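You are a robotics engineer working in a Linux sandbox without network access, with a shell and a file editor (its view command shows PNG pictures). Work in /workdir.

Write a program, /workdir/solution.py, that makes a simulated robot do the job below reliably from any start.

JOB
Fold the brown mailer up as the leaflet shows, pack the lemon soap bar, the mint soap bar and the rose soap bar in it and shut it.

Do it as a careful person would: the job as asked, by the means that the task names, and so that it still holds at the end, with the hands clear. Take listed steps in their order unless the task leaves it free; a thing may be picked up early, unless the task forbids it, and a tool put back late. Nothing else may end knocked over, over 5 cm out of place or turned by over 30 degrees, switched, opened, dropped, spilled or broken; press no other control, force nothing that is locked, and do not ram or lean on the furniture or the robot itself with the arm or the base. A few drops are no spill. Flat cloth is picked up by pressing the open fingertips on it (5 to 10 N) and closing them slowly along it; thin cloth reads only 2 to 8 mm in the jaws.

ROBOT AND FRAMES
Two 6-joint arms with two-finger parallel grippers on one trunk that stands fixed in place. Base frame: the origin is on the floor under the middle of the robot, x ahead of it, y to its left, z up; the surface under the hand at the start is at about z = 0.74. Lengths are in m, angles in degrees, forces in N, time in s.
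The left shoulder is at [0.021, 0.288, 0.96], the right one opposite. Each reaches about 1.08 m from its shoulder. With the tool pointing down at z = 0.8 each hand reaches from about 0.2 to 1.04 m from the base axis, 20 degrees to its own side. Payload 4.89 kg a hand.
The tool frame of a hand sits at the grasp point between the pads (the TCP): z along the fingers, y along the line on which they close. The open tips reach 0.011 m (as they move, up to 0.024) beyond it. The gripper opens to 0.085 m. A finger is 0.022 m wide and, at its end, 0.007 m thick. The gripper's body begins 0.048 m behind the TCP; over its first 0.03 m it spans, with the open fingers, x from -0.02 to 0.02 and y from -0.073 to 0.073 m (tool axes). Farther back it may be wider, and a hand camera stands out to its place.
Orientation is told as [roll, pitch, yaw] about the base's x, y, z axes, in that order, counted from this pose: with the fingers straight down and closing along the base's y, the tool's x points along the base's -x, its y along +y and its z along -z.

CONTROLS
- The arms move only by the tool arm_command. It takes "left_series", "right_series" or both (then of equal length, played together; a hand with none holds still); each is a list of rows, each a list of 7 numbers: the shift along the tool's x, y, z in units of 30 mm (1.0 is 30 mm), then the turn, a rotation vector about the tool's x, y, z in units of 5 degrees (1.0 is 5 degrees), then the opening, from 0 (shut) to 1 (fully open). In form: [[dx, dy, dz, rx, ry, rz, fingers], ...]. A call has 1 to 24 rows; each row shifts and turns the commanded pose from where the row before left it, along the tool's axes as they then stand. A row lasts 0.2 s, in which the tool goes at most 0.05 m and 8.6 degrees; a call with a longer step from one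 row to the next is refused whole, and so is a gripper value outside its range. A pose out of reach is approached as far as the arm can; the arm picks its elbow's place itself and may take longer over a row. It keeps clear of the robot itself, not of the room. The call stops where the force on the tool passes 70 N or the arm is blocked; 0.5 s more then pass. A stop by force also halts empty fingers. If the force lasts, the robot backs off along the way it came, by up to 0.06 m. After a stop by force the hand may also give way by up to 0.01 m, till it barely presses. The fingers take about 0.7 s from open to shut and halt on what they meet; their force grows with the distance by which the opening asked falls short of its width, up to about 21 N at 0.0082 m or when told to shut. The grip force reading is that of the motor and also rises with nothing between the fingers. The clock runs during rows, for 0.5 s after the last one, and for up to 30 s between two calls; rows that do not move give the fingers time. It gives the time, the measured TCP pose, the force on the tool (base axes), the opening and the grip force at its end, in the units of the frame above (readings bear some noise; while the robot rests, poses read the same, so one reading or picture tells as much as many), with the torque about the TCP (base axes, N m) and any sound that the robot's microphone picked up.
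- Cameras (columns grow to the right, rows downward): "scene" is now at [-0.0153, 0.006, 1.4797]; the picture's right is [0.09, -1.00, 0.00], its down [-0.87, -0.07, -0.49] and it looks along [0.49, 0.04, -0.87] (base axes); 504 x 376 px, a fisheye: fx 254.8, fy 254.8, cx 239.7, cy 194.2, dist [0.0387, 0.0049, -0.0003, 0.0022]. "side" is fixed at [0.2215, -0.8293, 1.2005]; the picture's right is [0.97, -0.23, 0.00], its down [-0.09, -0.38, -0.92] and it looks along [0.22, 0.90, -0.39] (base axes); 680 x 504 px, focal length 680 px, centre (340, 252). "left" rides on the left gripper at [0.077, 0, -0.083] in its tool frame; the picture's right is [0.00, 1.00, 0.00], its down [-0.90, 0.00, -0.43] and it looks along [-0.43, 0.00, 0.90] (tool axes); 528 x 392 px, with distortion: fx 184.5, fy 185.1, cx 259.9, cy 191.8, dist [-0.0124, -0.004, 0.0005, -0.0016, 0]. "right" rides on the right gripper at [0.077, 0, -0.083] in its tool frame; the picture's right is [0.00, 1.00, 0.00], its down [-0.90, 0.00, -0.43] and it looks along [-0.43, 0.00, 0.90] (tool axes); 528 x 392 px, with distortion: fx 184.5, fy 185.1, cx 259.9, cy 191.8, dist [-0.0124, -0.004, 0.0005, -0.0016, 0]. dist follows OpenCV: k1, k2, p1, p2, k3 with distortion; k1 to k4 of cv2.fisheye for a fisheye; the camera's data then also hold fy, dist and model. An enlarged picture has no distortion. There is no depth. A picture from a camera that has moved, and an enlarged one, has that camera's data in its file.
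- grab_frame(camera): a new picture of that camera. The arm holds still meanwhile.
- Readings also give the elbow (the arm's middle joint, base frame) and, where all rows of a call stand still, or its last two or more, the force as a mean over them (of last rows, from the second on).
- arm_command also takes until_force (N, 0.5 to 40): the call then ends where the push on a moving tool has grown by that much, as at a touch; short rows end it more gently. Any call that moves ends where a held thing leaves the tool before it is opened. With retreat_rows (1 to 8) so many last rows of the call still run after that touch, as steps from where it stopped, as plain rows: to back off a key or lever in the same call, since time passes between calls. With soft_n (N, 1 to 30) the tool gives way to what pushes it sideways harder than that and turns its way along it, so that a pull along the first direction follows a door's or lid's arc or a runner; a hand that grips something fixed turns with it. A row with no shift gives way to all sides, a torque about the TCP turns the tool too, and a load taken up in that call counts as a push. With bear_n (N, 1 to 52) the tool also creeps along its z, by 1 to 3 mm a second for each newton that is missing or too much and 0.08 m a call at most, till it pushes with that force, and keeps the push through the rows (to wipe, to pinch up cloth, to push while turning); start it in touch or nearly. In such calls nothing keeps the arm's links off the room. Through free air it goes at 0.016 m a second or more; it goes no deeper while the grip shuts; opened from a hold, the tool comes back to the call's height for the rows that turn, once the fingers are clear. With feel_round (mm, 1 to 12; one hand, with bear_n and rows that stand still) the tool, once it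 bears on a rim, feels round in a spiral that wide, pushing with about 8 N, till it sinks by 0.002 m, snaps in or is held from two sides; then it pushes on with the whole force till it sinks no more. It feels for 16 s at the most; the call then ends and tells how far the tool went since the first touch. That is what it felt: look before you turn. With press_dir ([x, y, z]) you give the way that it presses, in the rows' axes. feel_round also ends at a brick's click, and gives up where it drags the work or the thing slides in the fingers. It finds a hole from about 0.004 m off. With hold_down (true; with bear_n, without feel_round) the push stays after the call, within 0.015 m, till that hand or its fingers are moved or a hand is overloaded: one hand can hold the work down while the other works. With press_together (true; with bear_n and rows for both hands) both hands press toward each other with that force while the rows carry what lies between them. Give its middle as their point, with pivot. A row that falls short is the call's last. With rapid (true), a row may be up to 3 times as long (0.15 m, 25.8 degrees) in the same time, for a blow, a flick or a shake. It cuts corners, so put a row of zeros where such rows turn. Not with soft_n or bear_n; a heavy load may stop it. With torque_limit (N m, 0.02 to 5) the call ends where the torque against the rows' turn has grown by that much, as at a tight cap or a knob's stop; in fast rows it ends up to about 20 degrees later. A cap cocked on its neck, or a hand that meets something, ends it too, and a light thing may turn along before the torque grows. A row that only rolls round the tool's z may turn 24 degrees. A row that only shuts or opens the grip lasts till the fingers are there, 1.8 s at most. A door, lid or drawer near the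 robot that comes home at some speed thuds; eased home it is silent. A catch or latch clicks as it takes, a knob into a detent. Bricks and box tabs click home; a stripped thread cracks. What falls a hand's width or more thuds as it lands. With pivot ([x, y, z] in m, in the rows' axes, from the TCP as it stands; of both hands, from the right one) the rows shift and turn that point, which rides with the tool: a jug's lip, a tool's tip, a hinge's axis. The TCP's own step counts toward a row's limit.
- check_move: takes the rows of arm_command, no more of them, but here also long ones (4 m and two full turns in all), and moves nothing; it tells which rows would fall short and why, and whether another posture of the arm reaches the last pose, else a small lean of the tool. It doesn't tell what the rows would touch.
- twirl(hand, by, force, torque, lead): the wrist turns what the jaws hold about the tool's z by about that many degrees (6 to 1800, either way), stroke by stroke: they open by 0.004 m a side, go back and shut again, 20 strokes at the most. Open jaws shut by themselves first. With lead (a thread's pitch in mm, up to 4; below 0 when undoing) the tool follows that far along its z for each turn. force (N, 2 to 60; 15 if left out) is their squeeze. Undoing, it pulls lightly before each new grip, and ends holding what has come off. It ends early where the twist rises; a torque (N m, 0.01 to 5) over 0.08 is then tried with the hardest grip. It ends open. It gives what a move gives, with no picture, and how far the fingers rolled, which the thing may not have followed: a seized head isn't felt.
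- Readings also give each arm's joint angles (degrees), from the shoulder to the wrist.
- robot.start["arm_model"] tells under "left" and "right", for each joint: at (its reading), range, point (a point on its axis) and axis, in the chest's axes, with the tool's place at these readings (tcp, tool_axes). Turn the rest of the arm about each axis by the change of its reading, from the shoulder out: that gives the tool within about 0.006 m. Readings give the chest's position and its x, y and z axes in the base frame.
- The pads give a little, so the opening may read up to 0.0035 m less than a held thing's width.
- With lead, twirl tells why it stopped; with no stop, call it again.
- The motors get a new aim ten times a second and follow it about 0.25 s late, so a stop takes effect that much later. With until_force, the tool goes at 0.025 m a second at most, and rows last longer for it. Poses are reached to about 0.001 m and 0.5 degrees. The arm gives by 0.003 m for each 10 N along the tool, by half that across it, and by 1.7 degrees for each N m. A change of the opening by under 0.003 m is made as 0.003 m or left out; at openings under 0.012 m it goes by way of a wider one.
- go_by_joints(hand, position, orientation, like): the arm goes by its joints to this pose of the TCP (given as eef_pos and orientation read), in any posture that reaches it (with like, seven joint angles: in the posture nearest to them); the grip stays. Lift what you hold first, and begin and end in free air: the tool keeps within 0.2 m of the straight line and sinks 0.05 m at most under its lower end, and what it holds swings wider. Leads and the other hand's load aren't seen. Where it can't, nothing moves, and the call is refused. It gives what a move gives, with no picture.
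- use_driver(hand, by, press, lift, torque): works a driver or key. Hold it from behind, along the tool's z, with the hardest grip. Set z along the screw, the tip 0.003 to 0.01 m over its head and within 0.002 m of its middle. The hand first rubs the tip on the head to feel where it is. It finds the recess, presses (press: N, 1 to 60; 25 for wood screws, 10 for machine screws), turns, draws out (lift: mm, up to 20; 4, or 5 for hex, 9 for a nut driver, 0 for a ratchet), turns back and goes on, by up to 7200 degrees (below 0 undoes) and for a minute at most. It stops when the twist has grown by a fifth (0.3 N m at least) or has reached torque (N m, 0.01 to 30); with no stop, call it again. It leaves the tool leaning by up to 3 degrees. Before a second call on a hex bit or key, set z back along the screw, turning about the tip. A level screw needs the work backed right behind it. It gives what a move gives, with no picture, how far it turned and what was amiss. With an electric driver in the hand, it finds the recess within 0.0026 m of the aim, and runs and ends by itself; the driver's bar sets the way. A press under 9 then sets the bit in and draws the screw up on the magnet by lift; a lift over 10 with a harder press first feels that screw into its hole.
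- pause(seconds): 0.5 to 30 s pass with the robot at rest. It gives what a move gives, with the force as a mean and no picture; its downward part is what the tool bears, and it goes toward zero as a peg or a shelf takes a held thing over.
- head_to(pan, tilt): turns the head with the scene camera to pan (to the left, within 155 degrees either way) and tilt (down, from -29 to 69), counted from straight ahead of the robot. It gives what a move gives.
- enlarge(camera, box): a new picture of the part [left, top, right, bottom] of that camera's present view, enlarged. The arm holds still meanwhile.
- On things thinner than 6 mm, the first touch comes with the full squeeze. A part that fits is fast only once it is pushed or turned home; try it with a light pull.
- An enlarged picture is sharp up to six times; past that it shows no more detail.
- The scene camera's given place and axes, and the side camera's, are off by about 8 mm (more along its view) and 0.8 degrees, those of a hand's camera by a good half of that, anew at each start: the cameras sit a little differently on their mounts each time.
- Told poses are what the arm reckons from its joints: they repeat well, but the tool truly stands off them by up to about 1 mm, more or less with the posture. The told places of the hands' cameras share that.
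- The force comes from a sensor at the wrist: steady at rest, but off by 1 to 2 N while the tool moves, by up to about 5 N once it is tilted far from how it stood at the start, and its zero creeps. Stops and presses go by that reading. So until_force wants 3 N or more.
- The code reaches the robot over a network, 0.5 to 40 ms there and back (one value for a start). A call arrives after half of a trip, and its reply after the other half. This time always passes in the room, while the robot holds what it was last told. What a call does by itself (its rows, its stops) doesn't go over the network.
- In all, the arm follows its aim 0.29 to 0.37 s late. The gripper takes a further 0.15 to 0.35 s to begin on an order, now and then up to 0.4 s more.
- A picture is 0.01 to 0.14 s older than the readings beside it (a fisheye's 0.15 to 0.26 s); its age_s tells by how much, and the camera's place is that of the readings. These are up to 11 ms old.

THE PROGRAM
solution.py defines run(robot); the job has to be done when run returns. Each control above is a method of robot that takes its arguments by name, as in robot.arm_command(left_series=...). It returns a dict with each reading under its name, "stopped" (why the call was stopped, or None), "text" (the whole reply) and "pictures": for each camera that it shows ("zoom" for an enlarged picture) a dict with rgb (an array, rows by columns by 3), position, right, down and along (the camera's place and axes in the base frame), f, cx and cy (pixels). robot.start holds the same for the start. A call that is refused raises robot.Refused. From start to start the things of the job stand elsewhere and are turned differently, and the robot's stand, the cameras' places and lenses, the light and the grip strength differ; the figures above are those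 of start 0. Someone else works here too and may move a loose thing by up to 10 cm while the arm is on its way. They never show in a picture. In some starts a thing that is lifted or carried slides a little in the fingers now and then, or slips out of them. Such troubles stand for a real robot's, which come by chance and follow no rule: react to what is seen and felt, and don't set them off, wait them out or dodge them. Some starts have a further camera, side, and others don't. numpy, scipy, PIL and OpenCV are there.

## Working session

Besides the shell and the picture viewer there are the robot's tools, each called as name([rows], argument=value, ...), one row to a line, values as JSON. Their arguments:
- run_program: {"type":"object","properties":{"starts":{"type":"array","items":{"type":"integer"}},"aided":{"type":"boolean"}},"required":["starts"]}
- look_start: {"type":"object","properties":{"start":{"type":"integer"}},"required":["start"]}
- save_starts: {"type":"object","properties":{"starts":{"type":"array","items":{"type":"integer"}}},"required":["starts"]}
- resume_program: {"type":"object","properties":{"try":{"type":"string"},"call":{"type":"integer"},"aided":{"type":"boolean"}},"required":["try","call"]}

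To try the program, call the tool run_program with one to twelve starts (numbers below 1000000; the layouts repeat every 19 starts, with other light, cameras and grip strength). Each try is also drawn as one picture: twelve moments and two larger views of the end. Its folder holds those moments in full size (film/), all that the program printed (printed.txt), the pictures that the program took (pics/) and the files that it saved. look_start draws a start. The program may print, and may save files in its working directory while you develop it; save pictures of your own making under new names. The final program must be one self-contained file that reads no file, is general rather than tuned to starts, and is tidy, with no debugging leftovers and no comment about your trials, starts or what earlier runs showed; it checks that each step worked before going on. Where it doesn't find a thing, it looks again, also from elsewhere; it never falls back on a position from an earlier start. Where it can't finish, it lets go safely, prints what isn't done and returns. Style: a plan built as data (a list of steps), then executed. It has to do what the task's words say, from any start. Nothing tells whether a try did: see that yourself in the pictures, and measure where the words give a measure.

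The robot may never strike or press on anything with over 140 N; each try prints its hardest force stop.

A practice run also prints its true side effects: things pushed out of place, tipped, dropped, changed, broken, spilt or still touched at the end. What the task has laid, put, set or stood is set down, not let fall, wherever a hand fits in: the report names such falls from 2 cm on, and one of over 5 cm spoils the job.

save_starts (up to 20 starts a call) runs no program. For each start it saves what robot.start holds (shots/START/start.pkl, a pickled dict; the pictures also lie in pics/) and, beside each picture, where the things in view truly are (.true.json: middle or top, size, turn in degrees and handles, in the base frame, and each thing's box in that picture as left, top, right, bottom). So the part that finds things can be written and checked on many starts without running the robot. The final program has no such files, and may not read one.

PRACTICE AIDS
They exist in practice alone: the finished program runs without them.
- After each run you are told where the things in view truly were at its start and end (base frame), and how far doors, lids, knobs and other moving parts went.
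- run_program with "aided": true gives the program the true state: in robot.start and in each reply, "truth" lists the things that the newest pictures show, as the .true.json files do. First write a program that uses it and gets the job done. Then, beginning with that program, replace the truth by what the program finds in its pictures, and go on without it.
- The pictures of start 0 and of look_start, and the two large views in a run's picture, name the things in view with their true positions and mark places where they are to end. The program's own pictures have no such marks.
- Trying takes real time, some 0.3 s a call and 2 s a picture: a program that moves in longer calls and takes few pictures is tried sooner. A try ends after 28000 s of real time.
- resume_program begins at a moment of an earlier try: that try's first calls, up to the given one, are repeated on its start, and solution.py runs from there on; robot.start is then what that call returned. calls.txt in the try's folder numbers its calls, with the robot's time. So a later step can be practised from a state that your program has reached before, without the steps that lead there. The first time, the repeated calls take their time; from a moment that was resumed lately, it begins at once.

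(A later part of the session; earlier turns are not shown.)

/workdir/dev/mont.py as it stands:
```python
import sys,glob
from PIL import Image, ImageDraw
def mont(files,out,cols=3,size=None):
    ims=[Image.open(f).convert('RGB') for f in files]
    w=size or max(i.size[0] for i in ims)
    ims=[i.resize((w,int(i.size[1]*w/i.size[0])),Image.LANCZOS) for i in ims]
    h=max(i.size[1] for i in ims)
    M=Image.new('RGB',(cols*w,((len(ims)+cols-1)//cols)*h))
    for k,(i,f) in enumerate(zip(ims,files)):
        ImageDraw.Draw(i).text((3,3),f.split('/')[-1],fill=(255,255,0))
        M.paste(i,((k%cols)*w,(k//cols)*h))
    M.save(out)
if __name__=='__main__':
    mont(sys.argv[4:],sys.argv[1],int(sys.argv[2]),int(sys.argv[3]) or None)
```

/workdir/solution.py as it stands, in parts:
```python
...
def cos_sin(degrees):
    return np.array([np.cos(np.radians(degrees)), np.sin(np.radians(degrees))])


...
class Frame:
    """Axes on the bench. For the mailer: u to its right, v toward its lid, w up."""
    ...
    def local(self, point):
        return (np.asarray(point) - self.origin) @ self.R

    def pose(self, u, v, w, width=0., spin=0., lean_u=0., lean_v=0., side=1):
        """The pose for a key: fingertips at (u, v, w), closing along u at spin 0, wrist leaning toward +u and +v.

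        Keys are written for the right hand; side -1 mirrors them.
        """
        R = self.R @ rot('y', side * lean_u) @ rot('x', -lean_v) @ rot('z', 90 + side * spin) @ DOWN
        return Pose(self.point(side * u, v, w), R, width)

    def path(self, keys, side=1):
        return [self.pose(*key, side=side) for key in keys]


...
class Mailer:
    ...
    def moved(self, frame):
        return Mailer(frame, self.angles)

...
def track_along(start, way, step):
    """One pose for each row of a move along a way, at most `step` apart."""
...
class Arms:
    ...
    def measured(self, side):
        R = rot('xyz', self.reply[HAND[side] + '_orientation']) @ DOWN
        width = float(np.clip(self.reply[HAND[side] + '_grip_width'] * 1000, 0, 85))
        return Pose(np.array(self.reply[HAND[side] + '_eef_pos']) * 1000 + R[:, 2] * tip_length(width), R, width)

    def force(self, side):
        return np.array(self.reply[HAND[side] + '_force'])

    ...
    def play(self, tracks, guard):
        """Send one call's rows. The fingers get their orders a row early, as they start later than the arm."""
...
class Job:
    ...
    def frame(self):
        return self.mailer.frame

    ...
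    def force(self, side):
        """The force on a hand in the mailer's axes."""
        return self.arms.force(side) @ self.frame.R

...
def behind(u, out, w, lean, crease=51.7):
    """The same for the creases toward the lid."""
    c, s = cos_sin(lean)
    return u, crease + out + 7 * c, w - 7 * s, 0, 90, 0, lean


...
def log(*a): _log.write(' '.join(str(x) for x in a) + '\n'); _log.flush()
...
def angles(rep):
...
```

View /tmp/m.png

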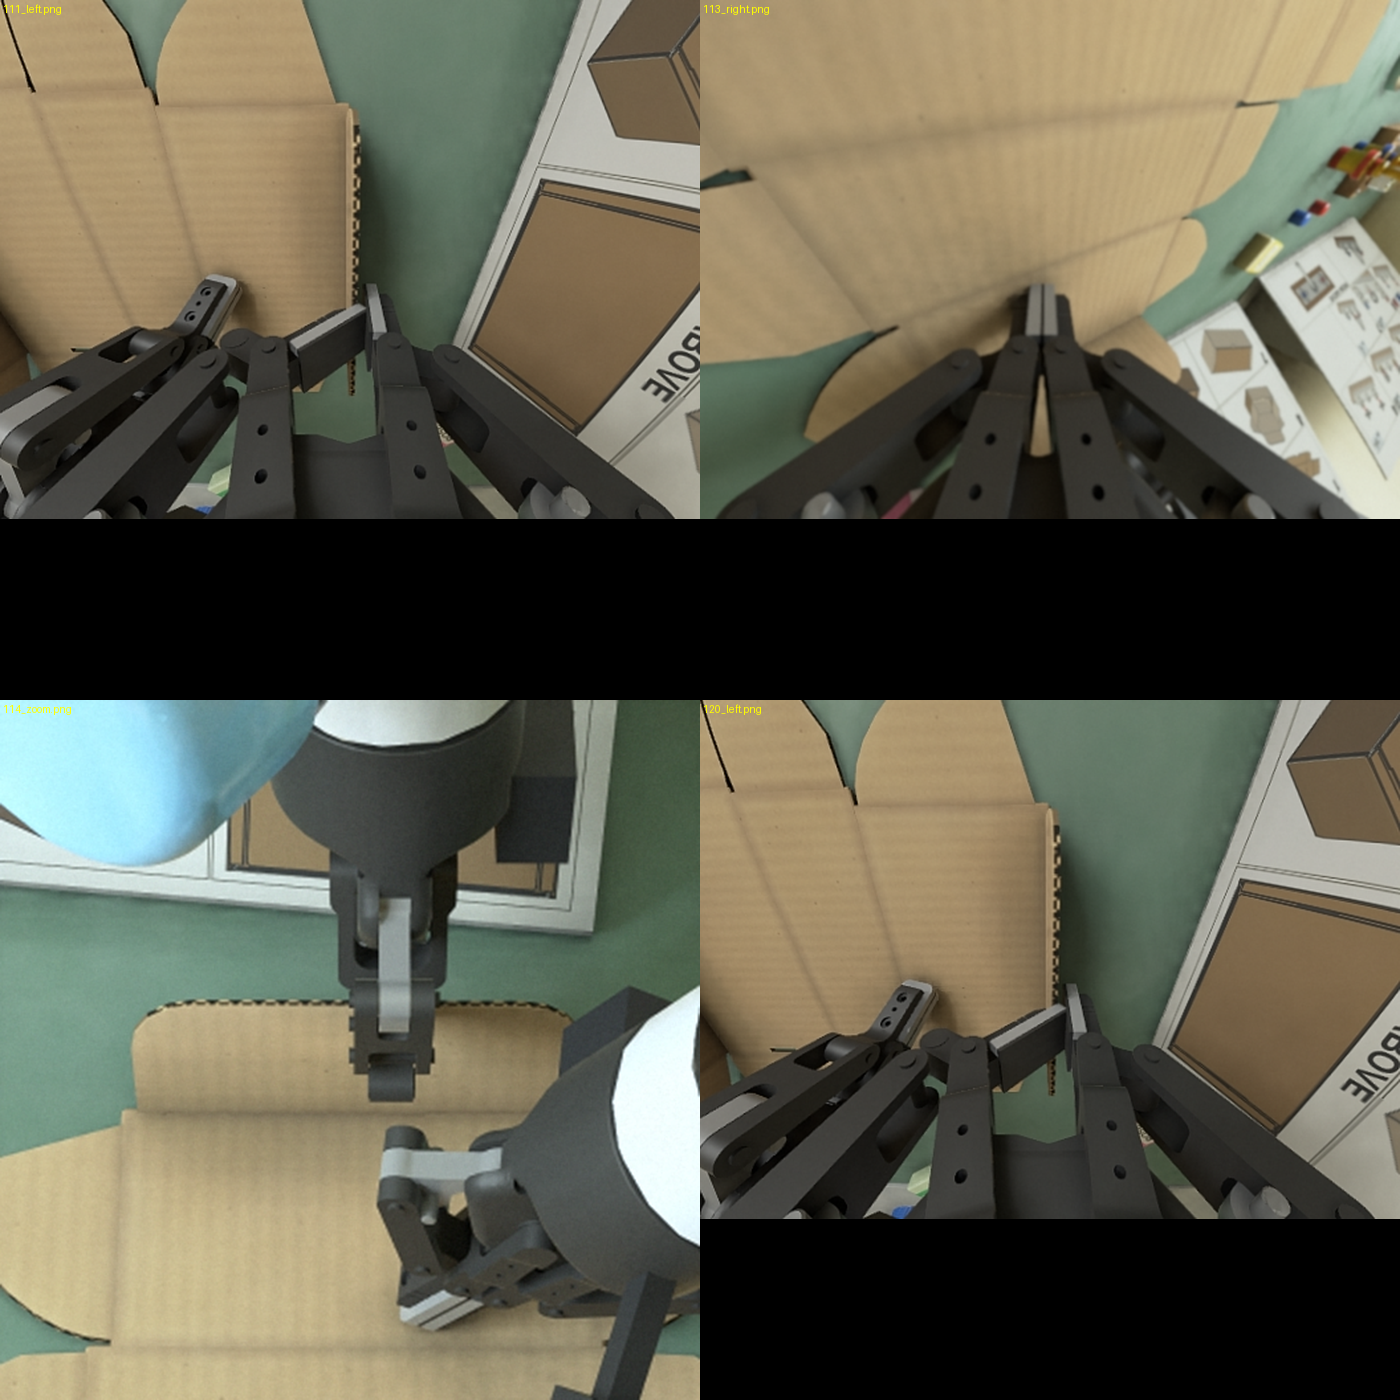

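```bash
cd /workdir; cat > /tmp/x.py <<'EOF'
CUT = 11
def before(job):
    side = -1; length, crease = 57, 214.2
    job.mailer = job.mailer.moved(Frame(344.3, 1.8, 739.9, -88.6))
    def key(out, w): return behind(-10, out, w, -8, crease)
    def far_pad(out, w, width): return -10, crease + out - width / 2, w, width, 90, 0, 0
    edge = {angle: length * cos_sin(angle) for angle in (10, 20, 32, 45, 58, 70, 78)}
    job.arms.aim[side] = job.frame.pose(*key(length + 4, 3.9), side=side)
    way = job.frame.path([key(length + 4, 30)] + [far_pad(length + 5, 36, 70)] * 2 + [far_pad(length + 5, 12, 70), far_pad(length + 4, 4.5, 70)]
           + [far_pad(edge[angle][0] - 1, max(4.5, edge[angle][1] - 7), 70) for angle in (10, 20, 32, 45, 58)]
           + [far_pad(edge[70][0], 42, 50), far_pad(edge[78][0], 36, 25)] + [far_pad(0, 33, 0)] * 3, side)
    tr = track_along(job.arms.aim[side], way, 36)
    for i, p in enumerate(tr): log(i + 1, job.frame.local(p.tip), p.width)
    for a, b in ((0, 9), (9, 11), (11, 13), (13, 14), (14, 16), (16, 18), (18, 22)):
        job.arms.play({side: tr[a:b]}, None)
        log(b, job.frame.local(job.arms.measured(side).tip), job.arms.measured(side).width, job.force(side), job.force(1), angles(job.arms.reply))
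        job.robot.grab_frame(camera='left')
EOF
dev/build resume=runs/071_start81/s03.pkl last=0 extra=/tmp/x.py; sed -i 's/; job.wide = job.grab(.scene.)$//' solution.py
```

```text
resume at call 71
```

resume_program(try="071_start81", call=84, aided=true)

```text
start 81: the program ran to its end; ended at 171 s after 14 calls; force stops 1, the hardest at 70 N; side effects: parcel lid is still touched; parcel flap is still touched; picture: runs/073_start81/film.png
truly, at the start (base frame, m): brown mailer middle [0.362, 0.02, 0.741], turned -64.0 degrees; lemon soap bar middle [0.55, 0.266, 0.748], turned 154.0 degrees; brown mailer inside top [0.365, 0.021, 0.743], turned -64.0 degrees; mint soap bar middle [0.448, -0.294, 0.748], turned 42.0 degrees; rose soap bar middle [0.656, -0.163, 0.748], turned 132.0 degrees; filter housing middle [0.565, -0.403, 0.789], turned -90.0 degrees; silt cartridge middle [0.56, -0.485, 0.783], turned -90.0 degrees; blue button middle [0.52, 0.33, 0.747], turned -90.0 degrees; soap parcel leaflet middle [0.756, 0.124, 0.873], turned -95.0 degrees; red button middle [0.52, 0.388, 0.747], turned -90.0 degrees; filter housing middle [0.475, -0.403, 0.789], turned -90.0 degrees; red ringed valve middle [0.45, 0.33, 0.774], turned -90.0 degrees; blue ringed valve middle [0.45, 0.388, 0.774], turned -90.0 degrees; mineral cartridge middle [0.48, -0.485, 0.783], turned -90.0 degrees; brown mailer tuck flap middle [0.58, 0.125, 0.741], turned to -0.0 degrees (shut 90.0, open 0.0); brown mailer left lid wing middle [0.464, 0.186, 0.741], turned to 0.0 degrees (shut 90.0, open 0.0)
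truly, at the end (base frame, m): brown mailer middle [0.345, 0.001, 0.742], turned -88.0 degrees; lemon soap bar middle [0.55, 0.266, 0.748], turned 154.0 degrees; brown mailer inside top [0.349, 0.001, 0.743], turned -88.0 degrees; mint soap bar middle [0.448, -0.294, 0.748], turned 42.0 degrees; rose soap bar middle [0.656, -0.163, 0.748], turned 132.0 degrees; brown mailer tuck flap middle [0.559, 0.007, 0.77], turned to 91.0 degrees (shut 90.0, open 0.0); brown mailer lid middle [0.51, 0.006, 0.741], turned to 0.1 degrees (shut 90.0, open 0.0); brown mailer back wall middle [0.428, 0.004, 0.741], turned to -0.0 degrees (shut 90.0, open 0.0); brown mailer right lid wing middle [0.512, -0.099, 0.742], turned to 0.4 degrees (shut 90.0, open 0.0); brown mailer right back ear middle [0.43, -0.109, 0.742], turned to 0.4 degrees (shut 90.0, open 0.0); brown mailer left lid wing middle [0.507, 0.111, 0.742], turned to 0.3 degrees (shut 90.0, open 0.0); brown mailer left back ear middle [0.424, 0.116, 0.742], turned to 0.2 degrees (shut 90.0, open 0.0); brown mailer right outer wall middle [0.349, -0.124, 0.742], turned to 0.0 degrees (shut 90.0, open 0.0); brown mailer front wall middle [0.294, 0.0, 0.773], turned to 90.5 degrees (shut 90.0, open 0.0); brown mailer right wall top middle [0.35, -0.158, 0.742], turned to 0.0 degrees (shut 90.0, open 0.0); brown mailer left outer wall middle [0.342, 0.126, 0.742], turned to 0.1 degrees (shut 90.0, open 0.0)
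truly, parts that move: brown mailer tuck flap turns from 90 (shut) to 0 (open) degrees: -0 at the start, -0 to 92.9 on the way, 91 at the end; brown mailer left lid wing turns from 90 (shut) to 0 (open) degrees: 0 at the start, 0 to 0.3 on the way, 0.3 at the end; brown mailer back wall turns from 90 (shut) to 0 (open) degrees: -0 at the start, -0 to 0.1 on the way, -0 at the end; brown mailer lid turns from 90 (shut) to 0 (open) degrees: -0 at the start, -0 to 0.2 on the way, 0.1 at the end; brown mailer left back ear turns from 90 (shut) to 0 (open) degrees: 0 at the start, 0 to 0.2 on the way, 0.2 at the end; brown mailer right back ear turns from 90 (shut) to 0 (open) degrees: 0 at the start, 0 to 0.4 on the way, 0.4 at the end; brown mailer left outer wall turns from 90 (shut) to 0 (open) degrees: -0 at the start, -0 to 0.1 on the way, 0.1 at the end; brown mailer right lid wing turns from 90 (shut) to 0 (open) degrees: 0 at the start, 0 to 0.4 on the way, 0.4 at the end
```

```bash
cd /workdir; cat runs/073_start81/log.txt; python3 dev/mont.py /tmp/m.png 3 480 $(ls runs/073_start81/pics/*left.png | tail -7)
```

```text
1 [ 10.  282.1  31. ] 0.0
2 [ 10.  271.9  32.2] 17.5
3 [ 10.  261.7  33.5] 35.0
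4 [ 10.  251.4  34.7] 52.5
5 [ 10.  241.2  36. ] 70.0
6 [ 10.  241.2  36. ] 70.0
7 [ 10.  241.2  12. ] 70.0
8 [ 10.  240.2   4.5] 70.0
9 [ 10.  234.3   4.5] 70.0
10 [ 10.  231.8  12.5] 70.0
11 [ 10.  226.5  23.2] 70.0
12 [ 10.  218.5  33.3] 70.0
13 [ 10.  208.4  41.3] 70.0
14 [ 10.  208.7  42. ] 50.0
15 [ 10.  211.1  39. ] 37.5
16 [ 10.  213.6  36. ] 25.0
17 [ 10.  213.9  34.5] 12.5
18 [ 10.  214.2  33. ] 0.0
19 [ 10.  214.2  33. ] 0.0
20 [ 10.  214.2  33. ] 0.0
9 [ 10.7 235.5   9.7] 72.0 [-2.   4.5 12.3] [-0.  -0.7 31. ] FW=90 M0.4,1.1/0.2 TF=81 lemo(-259,212,8/63) mint(298,96,8/-49) rose(172,308,8/41)
11 [ 10.5 226.3  24.9] 74.0 [0.9 2.5 3.9] [-0.  -0.5 31.2] TF=93
13 [ 10.3 207.5  41.4] 70.8 [-0.1  0.5  1.6] [ 0.1 -0.8 31.4] TF=62
14 [ 10.2 208.1  41.7] 49.9 [-0.7  0.2  0.3] [-0.2 -1.  31.4] TF=73
16 [ 10.5 213.2  36.2] 25.2 [-0.3  0.5  1.7] [-0.3 -1.  31.4] TF=81
18 [ 10.3 215.   34.8] 2.9 [0.5 4.4 5.4] [-0.  -0.8 31.3] TF=91
22 [ 10.3 215.   34.8] 2.9 [0.5 4.4 5. ] [ 0.1 -0.9 31.3] 
ALL FW=90 TF=91
END 170.6
```

View /tmp/m.png

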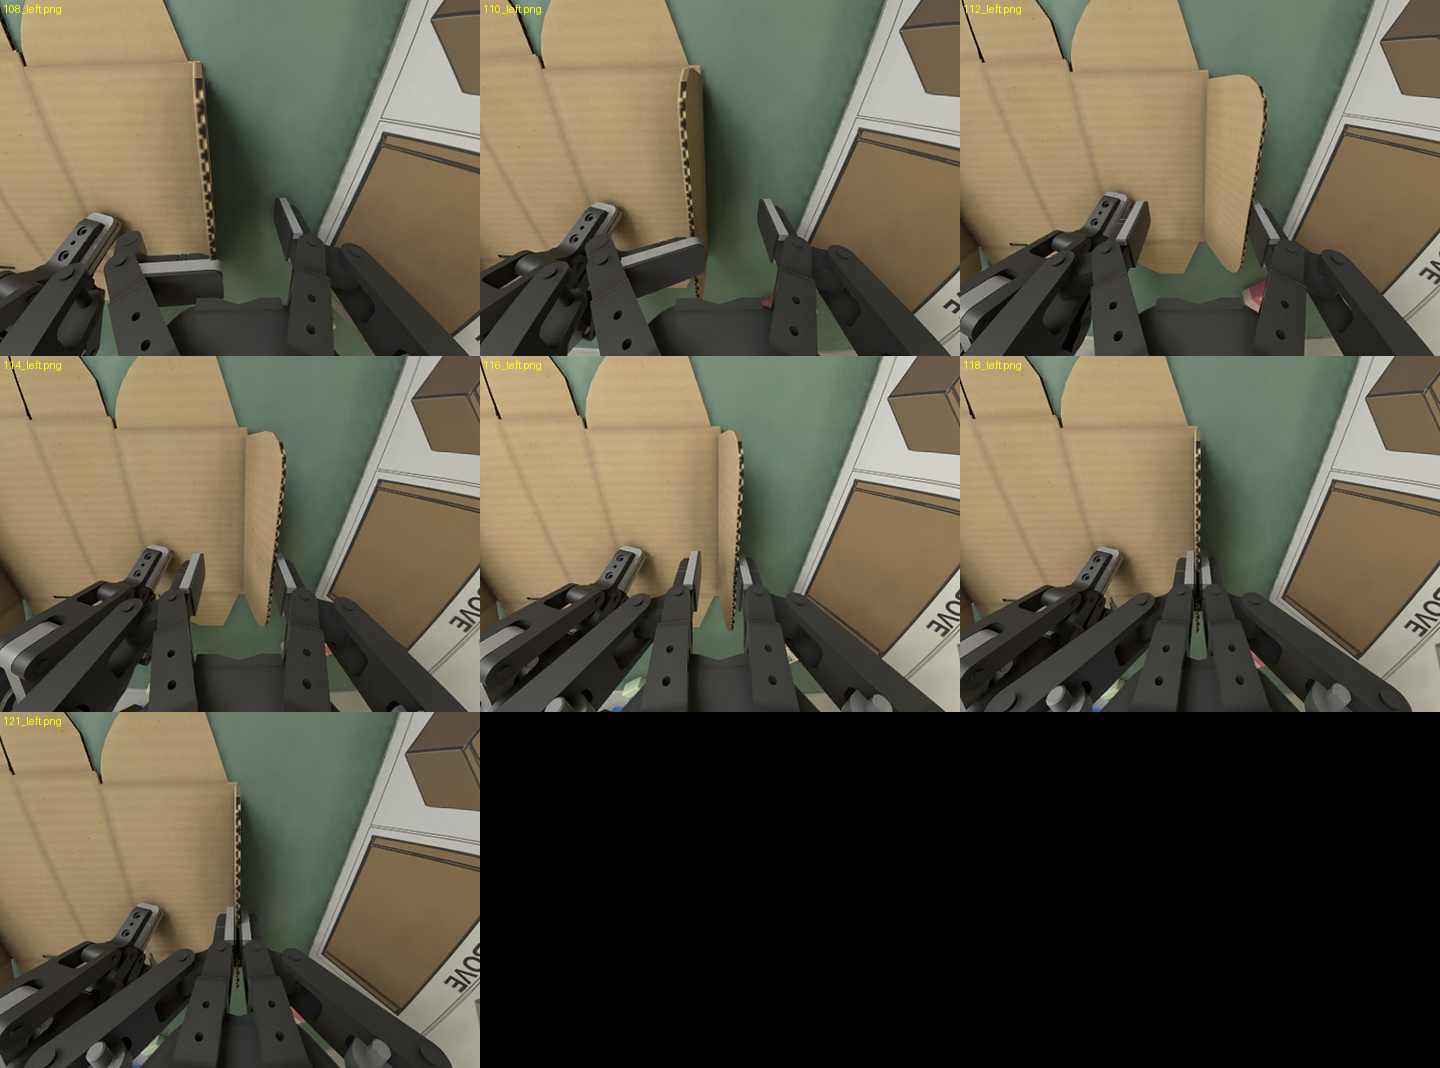

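```bash
cd /workdir; grep -l "passed its limit" runs/*/log.txt | while read f; do echo $f $(grep -c "passed its limit" $f) $(grep -B3 "passed its limit" $f | grep "^==" | head -1); done; ls runs/071_start81; for s in 58 78 81 89 90 91 92 94; do echo START $s; awk '/^== 1 /{f=1} /^== 2/{f=0} f' runs/071_start$s/log.txt | grep -v "^  bar\|,40\.\|,39\.\|,1[12]\.[0-9] F" | cut -c1-150; done | head -120
```

```text
runs/013_start0/log.txt 16
runs/017_start0/log.txt 1
runs/021_start0/log.txt 1
runs/024_start0/log.txt 1
runs/032_start0/log.txt 1
runs/034_start0/log.txt 1
runs/052_start51/log.txt 1
runs/057_start1/log.txt 2
runs/057_start10/log.txt 6
runs/057_start13/log.txt 12
runs/057_start18/log.txt 4
runs/057_start6/log.txt 2
runs/058_start18/log.txt 2
runs/059_start18/log.txt 2
runs/060_start18/log.txt 4
runs/063_start10/log.txt 2
runs/063_start13/log.txt 2
runs/065_start43/log.txt 2
runs/067_start70/log.txt 2
runs/070_start58/log.txt 3
runs/071_start81/log.txt 1
calls.txt
film
film.png
log.txt
pics
printed.txt
s01.pkl
s02.pkl
s03.pkl
s04.pkl
s05.pkl
solution.py
v004.pkl
v010.pkl
v013.pkl
v016.pkl
v020.pkl
v023.pkl
v026.pkl
v029.pkl
v030.pkl
v031.pkl
v032.pkl
v040.pkl
v041.pkl
v042.pkl
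v049.pkl
v050.pkl
v051.pkl
v056.pkl
v071.pkl
v075.pkl
v091.pkl
v093.pkl
v094.pkl
v095.pkl
v096.pkl
v100.pkl
v110.pkl
v111.pkl
v112.pkl
v116.pkl
v137.pkl
v141.pkl
v149.pkl
v153.pkl
v161.pkl
v162.pkl
v163.pkl
v167.pkl
v175.pkl
v176.pkl
v177.pkl
v181.pkl
v188.pkl
v189.pkl
v190.pkl
v194.pkl
v201.pkl
v202.pkl
v203.pkl
START 58
== 1 make room round the blank (call 33, 46 s)
  next [ 370.   50. -105.] cost now 242695 z 740.2 edge 198
 36 r 105.0,169.7,2.6 F 1,-1,4 l -124.7,0.6,2.6 F -1,-1,7 | 
 38 r 23.5,216.2,2.3 F -0,-1,3 l -212.5,58.1,2.9 F 4,-1,6 | M-70.0,44.4/-2.7 mint(202,100,8/77)
 40 r 345.3,143.1,208.9 F 0,0,0 l -274.2,-21.1,209.9 F -0,0,-0 | M3.7,1.1/-0.6
  fit 41 share 0.98 at [ 370.5   46.1 -105.6] err [ 0.  -0.4  0.1]  0.1s
  next None cost now 448 z 740.2 edge 198
 44 r 339.8,145.8,209.1 F -0,0,-0 l -277.6,-25.6,209.9 F -0,0,-0 | M0.0,-0.4/0.1
START 78
== 1 make room round the blank (call 33, 45 s)
  next [340. -10. -90.] cost now 106241 z 739.8 edge 194
 36 r 44.8,-83.4,2.8 F 1,-1,5 l -105.3,170.4,3.2 F -0,-1,4 | 
 37 r 12.2,-111.4,2.9 F 1,-1,6 l -28.6,180.1,3.1 F -2,0,3 | M1.5,-8.4/-13.9
 39 r 310.5,79.5,208.7 F -0,-0,-0 l -329.9,80.6,210.9 F 0,1,-0 | M-3.0,6.1/5.0
  fit 40 share 0.98 at [345.4  -6.6 -84.8] err [ 0.4  0.6 -0.2]  0.1s
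  next None cost now 481 z 739.8 edge 194
 43 r 319.5,45.5,208.7 F -0,-0,-0 l -318.6,103.9,211.1 F -0,1,-0 | M0.4,0.6/-0.2
START 81
== 1 make room round the blank (call 33, 46 s)
  next [340.   0. -90.] cost now 333329 z 739.9 edge 194
 36 r 45.5,-83.3,2.7 F -0,-0,5 l -104.2,169.8,3.5 F -1,-1,8 | 
   (37 stopped in row 18 (right hand): the force on the tool passed its limit at 7)
 37 r 9.9,-125.6,3.0 F -0,1,1 l -43.8,173.3,3.8 F -0,-0,0 | M1.9,-15.2/-14.6
 39 r 319.8,80.0,209.9 F -0,0,-0 l -320.2,79.3,209.7 F -0,-0,0 | M-12.0,8.0/11.0
  fit 40 share 0.98 at [347.7  12.4 -79.3] err [0.4 0.2 0.3]  0.1s
  next [340.   0. -90.] cost now 28878 z 739.9 edge 194
 45 r 44.6,-82.8,2.8 F 0,0,5 l -105.9,170.0,3.3 F -1,-2,8 | 
 46 r 38.1,-102.0,2.7 F 1,-1,6 l -54.0,178.6,3.1 F -5,-0,9 | M10.1,-4.8/-9.0
 48 r 320.0,79.7,209.9 F -1,1,0 l -320.4,79.8,208.8 F -0,-1,1 | M-1.0,5.0/2.0
  fit 49 share 0.98 at [343.8   1.4 -88.5] err [0.5 1.2 0.5]  0.1s
  next None cost now 111 z 739.9 edge 194
 52 r 323.1,67.5,209.8 F -1,1,0 l -316.9,84.2,208.8 F -0,-1,0 | M0.5,1.2/0.5
START 89
== 1 make room round the blank (call 33, 45 s)
  next [409.2   1.3  -3.9] cost now 5747 z 740.4 edge 198
 36 r -125.2,0.6,2.7 F -1,-0,5 l 104.9,170.0,2.5 F -0,0,4 | 
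 38 r -107.9,62.1,2.7 F 1,0,3 l 177.2,63.3,2.3 F -2,3,6 | M0.9,-9.9/-24.5
 40 r 30.6,-320.2,211.1 F 0,0,0 l -10.8,319.3,209.1 F 0,-1,-0 | M6.7,5.1/5.9
  fit 41 share 0.89 at [416.    5.2   1.9] err [0.3 0.7 0.1]  0.1s
  next [396.8   2.2 -30.4] cost now 19235 z 740.4 edge 198
  carry 1 (42.0, -10) yaw -24 [[152, -175, 36, -24], [175, -211, 36, -24]] tight 5 0.0s
 44 r 146.2,-185.8,80.5 F -1,-0,0 w59.2 | M-0.1,0.8/-0.1
  carry 1 (42.0, -10) yaw -24 [[155, -178, 36, -24], [175, -211, 36, -24]] tight 5 0.0s
 47 r 151.4,-184.9,53.9 F -1,0,-0 w59.2 | 
 48 r 154.1,-177.9,9.3 F -1,1,0 w59.2 | 
 49 r 155.1,-178.3,10.3 F -1,0,-2 w42.0 | mint(154,-178,11/-26)
 50 r 174.4,-211.5,38.4 F -1,1,-0 w42.0 | mint(174,-212,39/-26)
 51 r 174.6,-211.6,27.6 F -0,1,0 w42.0 | mint(174,-212,28/-26)
 52 r 174.2,-211.4,8.8 F -1,1,-0 w42.0 | mint(174,-212,9/-26)
  fit 55 share 0.89 at [416.6   5.2   1.9] err [-0.3  0.7  0.1]  0.1s
  next [397.2   2.2 -30.4] cost now 18330 z 740.4 edge 198
 60 r -45.4,-82.6,3.0 F -0,-0,2 l 104.9,170.4,2.4 F -1,-1,4 | 
 62 r -110.8,-37.6,2.7 F -1,0,3 l 166.1,67.0,2.2 F 1,4,9 | M-9.8,-10.5/-29.4
 64 r 181.2,-267.3,210.5 F -0,0,-0 l -141.8,285.7,208.3 F 1,-1,-0 | M12.3,-2.6/2.4
  fit 65 share 0.96 at [407.2  -6.3 -27.5] err [-0.6 -0.3 -0.5]  0.1s
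  next [366.2   7.8 -61.3] cost now 336555 z 740.4 edge 198
 70 r 193.9,-0.3,2.7 F -1,0,3 l 44.9,235.4,2.2 F -1,-1,8 | 
 72 r 97.2,-132.5,2.9 F 1,1,4 l 136.0,143.6,2.0 F -1,1,6 | M-23.1,-21.7/-28.3
 74 r 312.3,-111.3,210.3 F -0,-0,1 l -248.3,196.6,208.3 F 1,1,0 | M25.2,-1.5/5.3
  fit 75 share 0.99 at [376.7 -15.8 -55.7] err [-0.5  0.7 -0.3]  0.1s
  next [355.5  62.4 -75.3] cost now 335123 z 740.4 edge 198
 80 r 194.4,-0.1,2.9 F -0,0,2 l 44.9,235.3,2.2 F -1,-1,5 | 
 82 r 86.9,-45.6,2.7 F 3,2,6 l 43.3,230.4,2.2 F -1,0,6 | M-56.4,15.9/-13.8
 84 r 385.2,-35.4,208.9 F -0,0,1 l -233.4,127.2,208.2 F 0,0,-0 | M23.1,-2.7/6.3
  fit 85 share 0.99 at [357.6  39.3 -69.3] err [0.4 1.1 0.3]  0.1s
  next [340.  30. -95.] cost now 251517 z 740.4 edge 198
 90 r 44.1,-83.4,2.5 F 1,-1,6 l -105.6,170.5,2.3 F -0,-0,5 | 
 92 r -1.6,-117.5,2.8 F 0,-1,12 l -0.3,177.2,2.5 F -2,-1,5 | M1.9,-11.4/-18.7
 94 r 342.0,108.8,208.7 F -0,-0,-0 l -295.8,54.4,209.9 F 1,0,-0 | M-3.8,7.6/7.0
  fit 95 share 0.97 at [347.4  32.4 -87.7] err [-0.7  0.6 -0.3]  0.1s
  next [340.  30. -95.] cost now 3116 z 740.4 edge 198
 100 r 44.7,-83.9,2.6 F -0,-0,6 l -105.4,170.3,2.4 F 0,0,3 | 
 101 r 34.5,-99.0,2.6 F 2,2,6 l -75.9,175.0,2.6 F -1,-0,4 | M0.3,-5.2/-5.9
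 103 r 341.9,108.3,208.4 F -1,-0,-0 l -296.3,54.0,209.1 F 1,0,0 | M-2.0,1.6/1.0
  fit 104 share 0.98 at [342.   31.1 -93.3] err [-0.7 -0.3 -0.7]  0.1s
  next None cost now 214 z 740.4 edge 198
 107 r 346.0,97.4,208.4 F -1,-0,0 l -293.4,60.6,209.0 F 1,0,0 | M-0.7,-0.3/-0.7
START 90
== 1 make room round the blank (call 33, 44 s)
  next [390.  60. -85.] cost now 127028 z 740.1 edge 246
 36 r 195.1,-0.1,2.8 F 1,-2,4 l 45.2,235.9,3.0 F -0,-1,4 | 
 37 r 142.1,-39.7,2.8 F 3,1,5 l 88.9,234.1,2.9 F -1,0,5 | M-25.8,23.6/-15.7
 39 r 381.4,-3.4,208.8 F -0,-1,-0 l -256.5,52.6,209.8 F 1,-0,0 | M7.5,-0.7/2.3
  fit 40 share 0.98 at [390.4  51.9 -82.6] err [-0.6 -0.3 -0.1]  0.1s
  next None cost now 85 z 740.1 edge 246
 43 r 373.0,-18.8,208.8 F -0,-1,-1 l -262.0,64.2,210.1 F 1,0,-0 | M-0.6,-0.3/-0.1
START 91
== 1 make room round the blank (call 33, 44 s)
  next [340.  10. -90.] cost now 290016 z 740.3 edge 198
  carry 1 (42.0, -10) yaw -111 [[153, 260, 36, -111], [237, 254, 36, -111]] tight 0 0.0s
 34 r 148.6,249.8,78.9 F 0,-1,1 w59.8 | 
  carry 1 (42.0, -10) yaw -114 [[155, 260, 36, -114], [237, 254, 36, -114]] tight 0 0.0s
 37 r 152.3,254.0,52.9 F 0,-1,0 w59.8 | 
 38 r 155.9,260.4,8.7 F 1,-0,0 w59.8 | 
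 39 r 156.5,260.2,9.0 F 1,-1,-0 w42.1 | rose(156,260,11/-29)
 40 r 237.7,253.5,37.5 F 1,-1,-1 w42.1 | rose(237,253,39/-29)
 41 r 237.5,253.8,26.8 F 0,-1,-1 w42.1 | rose(237,253,29/-29)
 42 r 237.4,253.5,7.7 F 1,-0,-1 w42.1 | rose(237,253,9/-29)
  fit 45 share 0.90 at [301.4  53.5 -85.3] err [-0.4  0.6  0.3]  0.1s
  next [340.  10. -90.] cost now 289016 z 740.3 edge 198
 50 r 44.8,-84.1,2.5 F 0,-1,3 l -105.2,170.2,2.3 F -0,-0,3 | 
 51 r 91.8,-45.9,2.6 F 0,-1,5 l -31.8,221.0,2.4 F -1,-2,3 | M31.4,28.9/-4.1
 53 r 329.9,78.5,209.5 F 0,-0,-1 l -310.3,79.9,209.7 F -0,0,-0 | M-15.1,-6.3/1.0
  fit 54 share 0.99 at [332.6  25.2 -89.4] err [0.1 1.  0.4]  0.1s
  next [340.  10. -90.] cost now 3796 z 740.3 edge 198
 59 r 45.0,-84.5,2.6 F 1,-0,4 l -104.5,169.6,2.5 F -0,-0,3 | 
 60 r 61.7,-75.9,2.5 F -1,-1,3 l -84.4,179.0,2.4 F -1,-1,3 | M10.8,6.1/-0.8
 62 r 330.1,79.6,210.1 F 0,-0,-0 l -309.7,80.4,210.3 F -0,-0,-0 | M-4.1,-0.5/0.0
  fit 63 share 0.99 at [338.9  14.7 -90.2] err [0.6 0.6 0.2]  0.1s
  next None cost now 557 z 740.3 edge 198
 66 r 334.5,81.4,210.0 F 0,0,-0 l -305.1,80.5,210.3 F -0,-0,-0 | M0.6,0.6/0.2
START 92
== 1 make room round the blank (call 33, 46 s)
  next [410.  50. -80.] cost now 90434 z 739.8 edge 242
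 36 r 194.9,-0.1,2.9 F -0,-1,3 l 45.2,234.9,2.7 F -0,-1,6 | 
 37 r 204.3,-5.5,3.0 F 1,-1,3 l 100.9,253.8,2.7 F -4,-0,6 | M8.5,27.7/-8.9
 39 r 365.1,-54.6,211.4 F 0,-0,0 l -264.0,57.1,210.6 F -0,-1,-0 | M-2.1,1.3/0.1
  fit 40 share 0.98 at [410.5  51.  -79.8] err [-1.2  0.7 -0.1]  0.1s
  next None cost now 0 z 739.8 edge 242
```

```bash
cd /workdir; for r in 067_start70 065_start43 063_start10 063_start13 070_start58 060_start18; do echo $r; grep -B1 -A1 "passed its limit" runs/$r/log.txt | cut -c1-170; done; cat runs/070_start58/log.txt | cut -c1-170 | head -40
```

```text
067_start70
 77 r 44.0,-83.4,2.5 F 1,-2,14 l -104.6,169.7,2.4 F -1,-2,12 | 
   (78 stopped in row 15 (right hand): the force on the tool passed its limit at 7)
!! Trouble while trying to make room round the blank: stopped in row 15 (right hand): the force on the tool passed its limit at 70 N (the readings are from after the stop
 79 r -8.5,-124.3,72.6 F -0,-0,-0 | M-2.3,-16.6/-22.6
065_start43
 36 r 45.4,-82.7,2.1 F 1,-2,15 l -104.8,170.2,2.7 F -2,-2,14 | 
   (37 stopped in row 17 (right hand): the force on the tool passed its limit at 7)
!! Trouble while trying to make room round the blank: stopped in row 17 (right hand): the force on the tool passed its limit at 70 N (the readings are from after the stop
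 38 r 7.2,-138.3,72.8 F -0,-0,-0 | M6.6,-26.1/-22.6
063_start10
  fit 186 share 0.84 at [449.7 160.5 -91.9] err [ 1.5 -0.5 -0. ] l5 tf-0 rlw20 llw-71 0.1s
   (187 stopped in row 9 (left hand): the force on the tool passed its limit at 70 )
!! Trouble while trying to square the front and back walls: stopped in row 9 (left hand): the force on the tool passed its limit at 70 N (the readings are from after the 
 188 r 101.5,45.9,261.1 F 1,0,0 | BW=88 M2.7,-12.3/-23.1
063_start13
 100 r 44.0,-84.0,2.5 F 0,-3,14 l -105.1,169.0,2.4 F -1,-1,11 | 
   (101 stopped in row 15 (right hand): the force on the tool passed its limit at 7)
!! Trouble while trying to make room round the blank: stopped in row 15 (right hand): the force on the tool passed its limit at 70 N (the readings are from after the stop
 103 r 11.3,-130.5,260.3 F -0,0,-1 | M3.5,-20.7/-18.2
070_start58
 244 r 74.9,-0.2,2.6 F 2,-4,12 l -74.8,0.3,2.9 F -0,-2,13 | M0.5,-0.3/-0.0
   (245 stopped in row 2 (left hand): the force on the tool passed its limit at 70 )
 245 r 73.9,-0.8,3.4 F -1,0,2 l -75.7,0.3,3.6 F 0,0,1 | M-1.0,-1.1/0.2
--
 249 r 75.6,0.4,2.6 F 2,-1,12 l -74.9,0.3,2.6 F -0,-2,14 | M0.5,-0.8/0.0
   (250 stopped in row 6 (left hand): the force on the tool passed its limit at 70 )
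 250 r 93.8,-3.9,3.5 F -0,-0,1 l -56.2,-4.5,3.6 F -0,-0,1 | M15.2,-3.8/-0.2
--
 254 r 75.4,-0.4,2.4 F 3,-2,9 l -74.3,0.4,2.7 F -1,-0,11 | M0.5,-0.4/0.1
   (255 stopped in row 4 (left hand): the force on the tool passed its limit at 70 )
 255 r 68.5,-6.6,3.3 F -1,-0,2 l -80.2,-5.1,3.6 F 0,1,0 | M-5.4,-5.1/0.1
060_start18
   ok ('down', 28, 100)
   (62 stopped in row 4 (left hand): the force on the tool passed its limit at 76 )
   FAIL outward on bench [ -28.3 -158.5    1.8] [-0.5 -0.  -1.5] [24.0, 2.8, 0.0, 158.2, 156.8, 89.6, 8.0]
   (63 stopped in row 1 (left hand): the force on the tool passed its limit at 70 )
   FAIL inward on bench [ -27.9 -157.6    2.4] [ 0.3 -1.3 -1.7] [24.0, 2.8, 0.0, 158.1, 156.8, 89.6, 8.0]
   (64 stopped in row 1 (left hand): the force on the tool passed its limit at 70 )
Traceback (most recent call last):
--
    raise Trouble(stopped.split(';')[0])
<run_path>.Trouble: stopped in row 1 (left hand): the force on the tool passed its limit at 70 N (the readings are from after the stop)

 82 r 339.0,144.0,209.0 F 1,0,-0 l -280.3,-18.5,209.0 F -0,0,0 | M0.2,0.0/0.1 lemo(-257,164,8/52) mint(268,63,8/85) rose(238,394,8/12)
  fit 83 share 0.97 at [ 367.    44.2 -104.8] err [ 0.2 -0.   0.1]  0.1s
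 84 r 124.5,-0.3,2.4 F 1,-0,11 l -124.4,0.1,2.5 F -2,-2,14 | 
   (85 stopped in row 3 (right hand): the force on the tool changed by as much as )
 85 r 125.4,1.3,2.7 F 1,-0,3 l -123.1,2.0,2.8 F -1,1,-0 | M2.2,3.5/0.0
  fit 88 share 0.98 at [ 370.1   41.4 -104.8] err [ 0.1 -0.   0.2]  0.1s
 89 r 124.4,-0.0,2.3 F 3,-2,13 l -125.3,0.4,2.4 F -1,-2,12 | M0.2,-0.2/0.0
   (90 stopped in row 5 (left hand): the force on the tool changed by as much as w)
 90 r 133.9,10.5,2.7 F 1,1,1 l -115.0,10.9,2.7 F 0,1,1 | M7.8,9.9/0.2 mint(269,60,8/86)
  fit 93 share 0.98 at [ 378.1   31.6 -104.7] err [ 0.4 -0.6 -0.3]  0.1s
 94 r 124.6,-0.4,2.4 F 2,-1,11 l -124.9,1.1,2.4 F -2,-2,12 | M0.3,-0.3/0.1
   (95 stopped in row 3 (right hand): the force on the tool changed by as much as )
 95 r 122.0,-1.7,2.7 F -0,-0,2 l -127.5,-1.5,2.8 F -1,-1,2 | M-3.2,-2.6/0.1
  fit 98 share 0.96 at [ 376.5   35.4 -104.7] err [ 0.1 -0.4  0. ]  0.1s
 99 r 124.8,-0.8,2.5 F 2,-2,11 l -124.9,-0.5,2.6 F -1,-2,11 | M0.2,-0.1/0.0
   (100 stopped in row 4 (right hand): the force on the tool changed by as much as )
 100 r 121.1,-2.5,2.5 F -0,-1,2 l -128.9,-3.2,2.9 F -2,-1,1 | M-4.6,-3.3/0.1
TRIAL w-1 s5 g20 X1(11,14) X14(13,12) X3(11,12) X5(11,11)
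  fit 103 share 0.98 at [ 374.8   40.5 -104.6] err [ 0.3 -0.5 -0.1]  0.1s
 104 r 124.1,-0.1,2.5 F 3,-1,11 l -124.8,0.0,2.6 F -1,-2,11 | M0.2,-0.2/-0.0
 105 r 150.6,-7.1,2.6 F -3,1,9 l -97.8,-7.1,2.4 F -5,2,10 | M19.6,-4.5/-0.0 mint(277,56,8/-88)
 107 r 337.8,134.4,209.5 F 0,-0,0 l -281.6,-26.7,208.8 F -0,-0,-0 | M20.1,-5.5/-0.4
  fit 108 share 0.98 at [ 365.5   22.7 -104.7] err [ 0.6 -1.  -0.3]  0.1s
 109 r 124.7,-0.5,2.4 F 3,-1,12 l -124.1,0.4,2.4 F -1,-2,13 | M0.4,-0.3/0.1
 110 r 97.9,7.3,2.1 F 7,-2,12 l -151.0,8.3,2.3 F 3,-1,13 | M-21.3,6.9/-0.0
  fit 113 share 0.97 at [ 377.9   41.9 -104.8] err [-0.   0.   0.2]  0.1s
 114 r 124.2,-0.4,2.4 F 3,-2,11 l -124.3,0.1,2.5 F -1,-2,12 | M0.0,-0.4/0.1
 115 r 150.8,-7.1,2.4 F -3,1,10 l -97.5,-7.0,2.6 F -5,1,12 | M20.0,-4.8/-0.0
  fit 118 share 0.97 at [ 368.2   23.5 -104.8] err [ 0.3 -0.7 -0.2]  0.1s
 119 r 124.3,-0.7,2.6 F 2,-1,11 l -123.6,0.2,2.5 F -2,-2,14 | M0.3,-0.3/0.0
 120 r 96.9,7.0,2.4 F 5,-2,13 l -150.5,7.8,2.3 F 4,-2,14 | M-21.9,7.0/-0.2
TRIAL w-1 s5 g40 ok27(11,11) ok28(12,13) ok27(11,12) ok29(11,14)
  fit 123 share 0.97 at [ 381.   43. -105.] err [ 0.2 -0.   0.1]  0.1s
 124 r 123.4,-1.1,2.5 F 3,-1,7 l -123.7,0.2,2.4 F -0,-1,9 | M0.2,-0.4/0.0
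 125 r 150.3,-7.7,2.6 F -2,1,7 l -96.2,-7.2,2.6 F -4,2,8 | M21.1,-4.8/0.1
 127 r 339.3,130.3,208.5 F 0,-0,0 l -275.9,-34.1,208.0 F -0,0,-0 | M21.4,-5.8/0.0
  fit 128 share 0.97 at [ 370.7   23.8 -104.9] err [ 0.1 -0.8 -0.1]  0.1s
 129 r 124.1,-1.0,2.5 F 1,-0,8 l -122.7,0.4,2.6 F -1,-1,8 | M0.4,-0.5/0.1
 130 r 96.2,6.8,2.5 F 3,-2,9 l -150.6,8.3,2.6 F 3,-1,8 | M-22.3,7.0/-0.1
  fit 133 share 0.96 at [ 383.5   43.7 -105. ] err [-0.1 -0.5 -0. ]  0.1s
```

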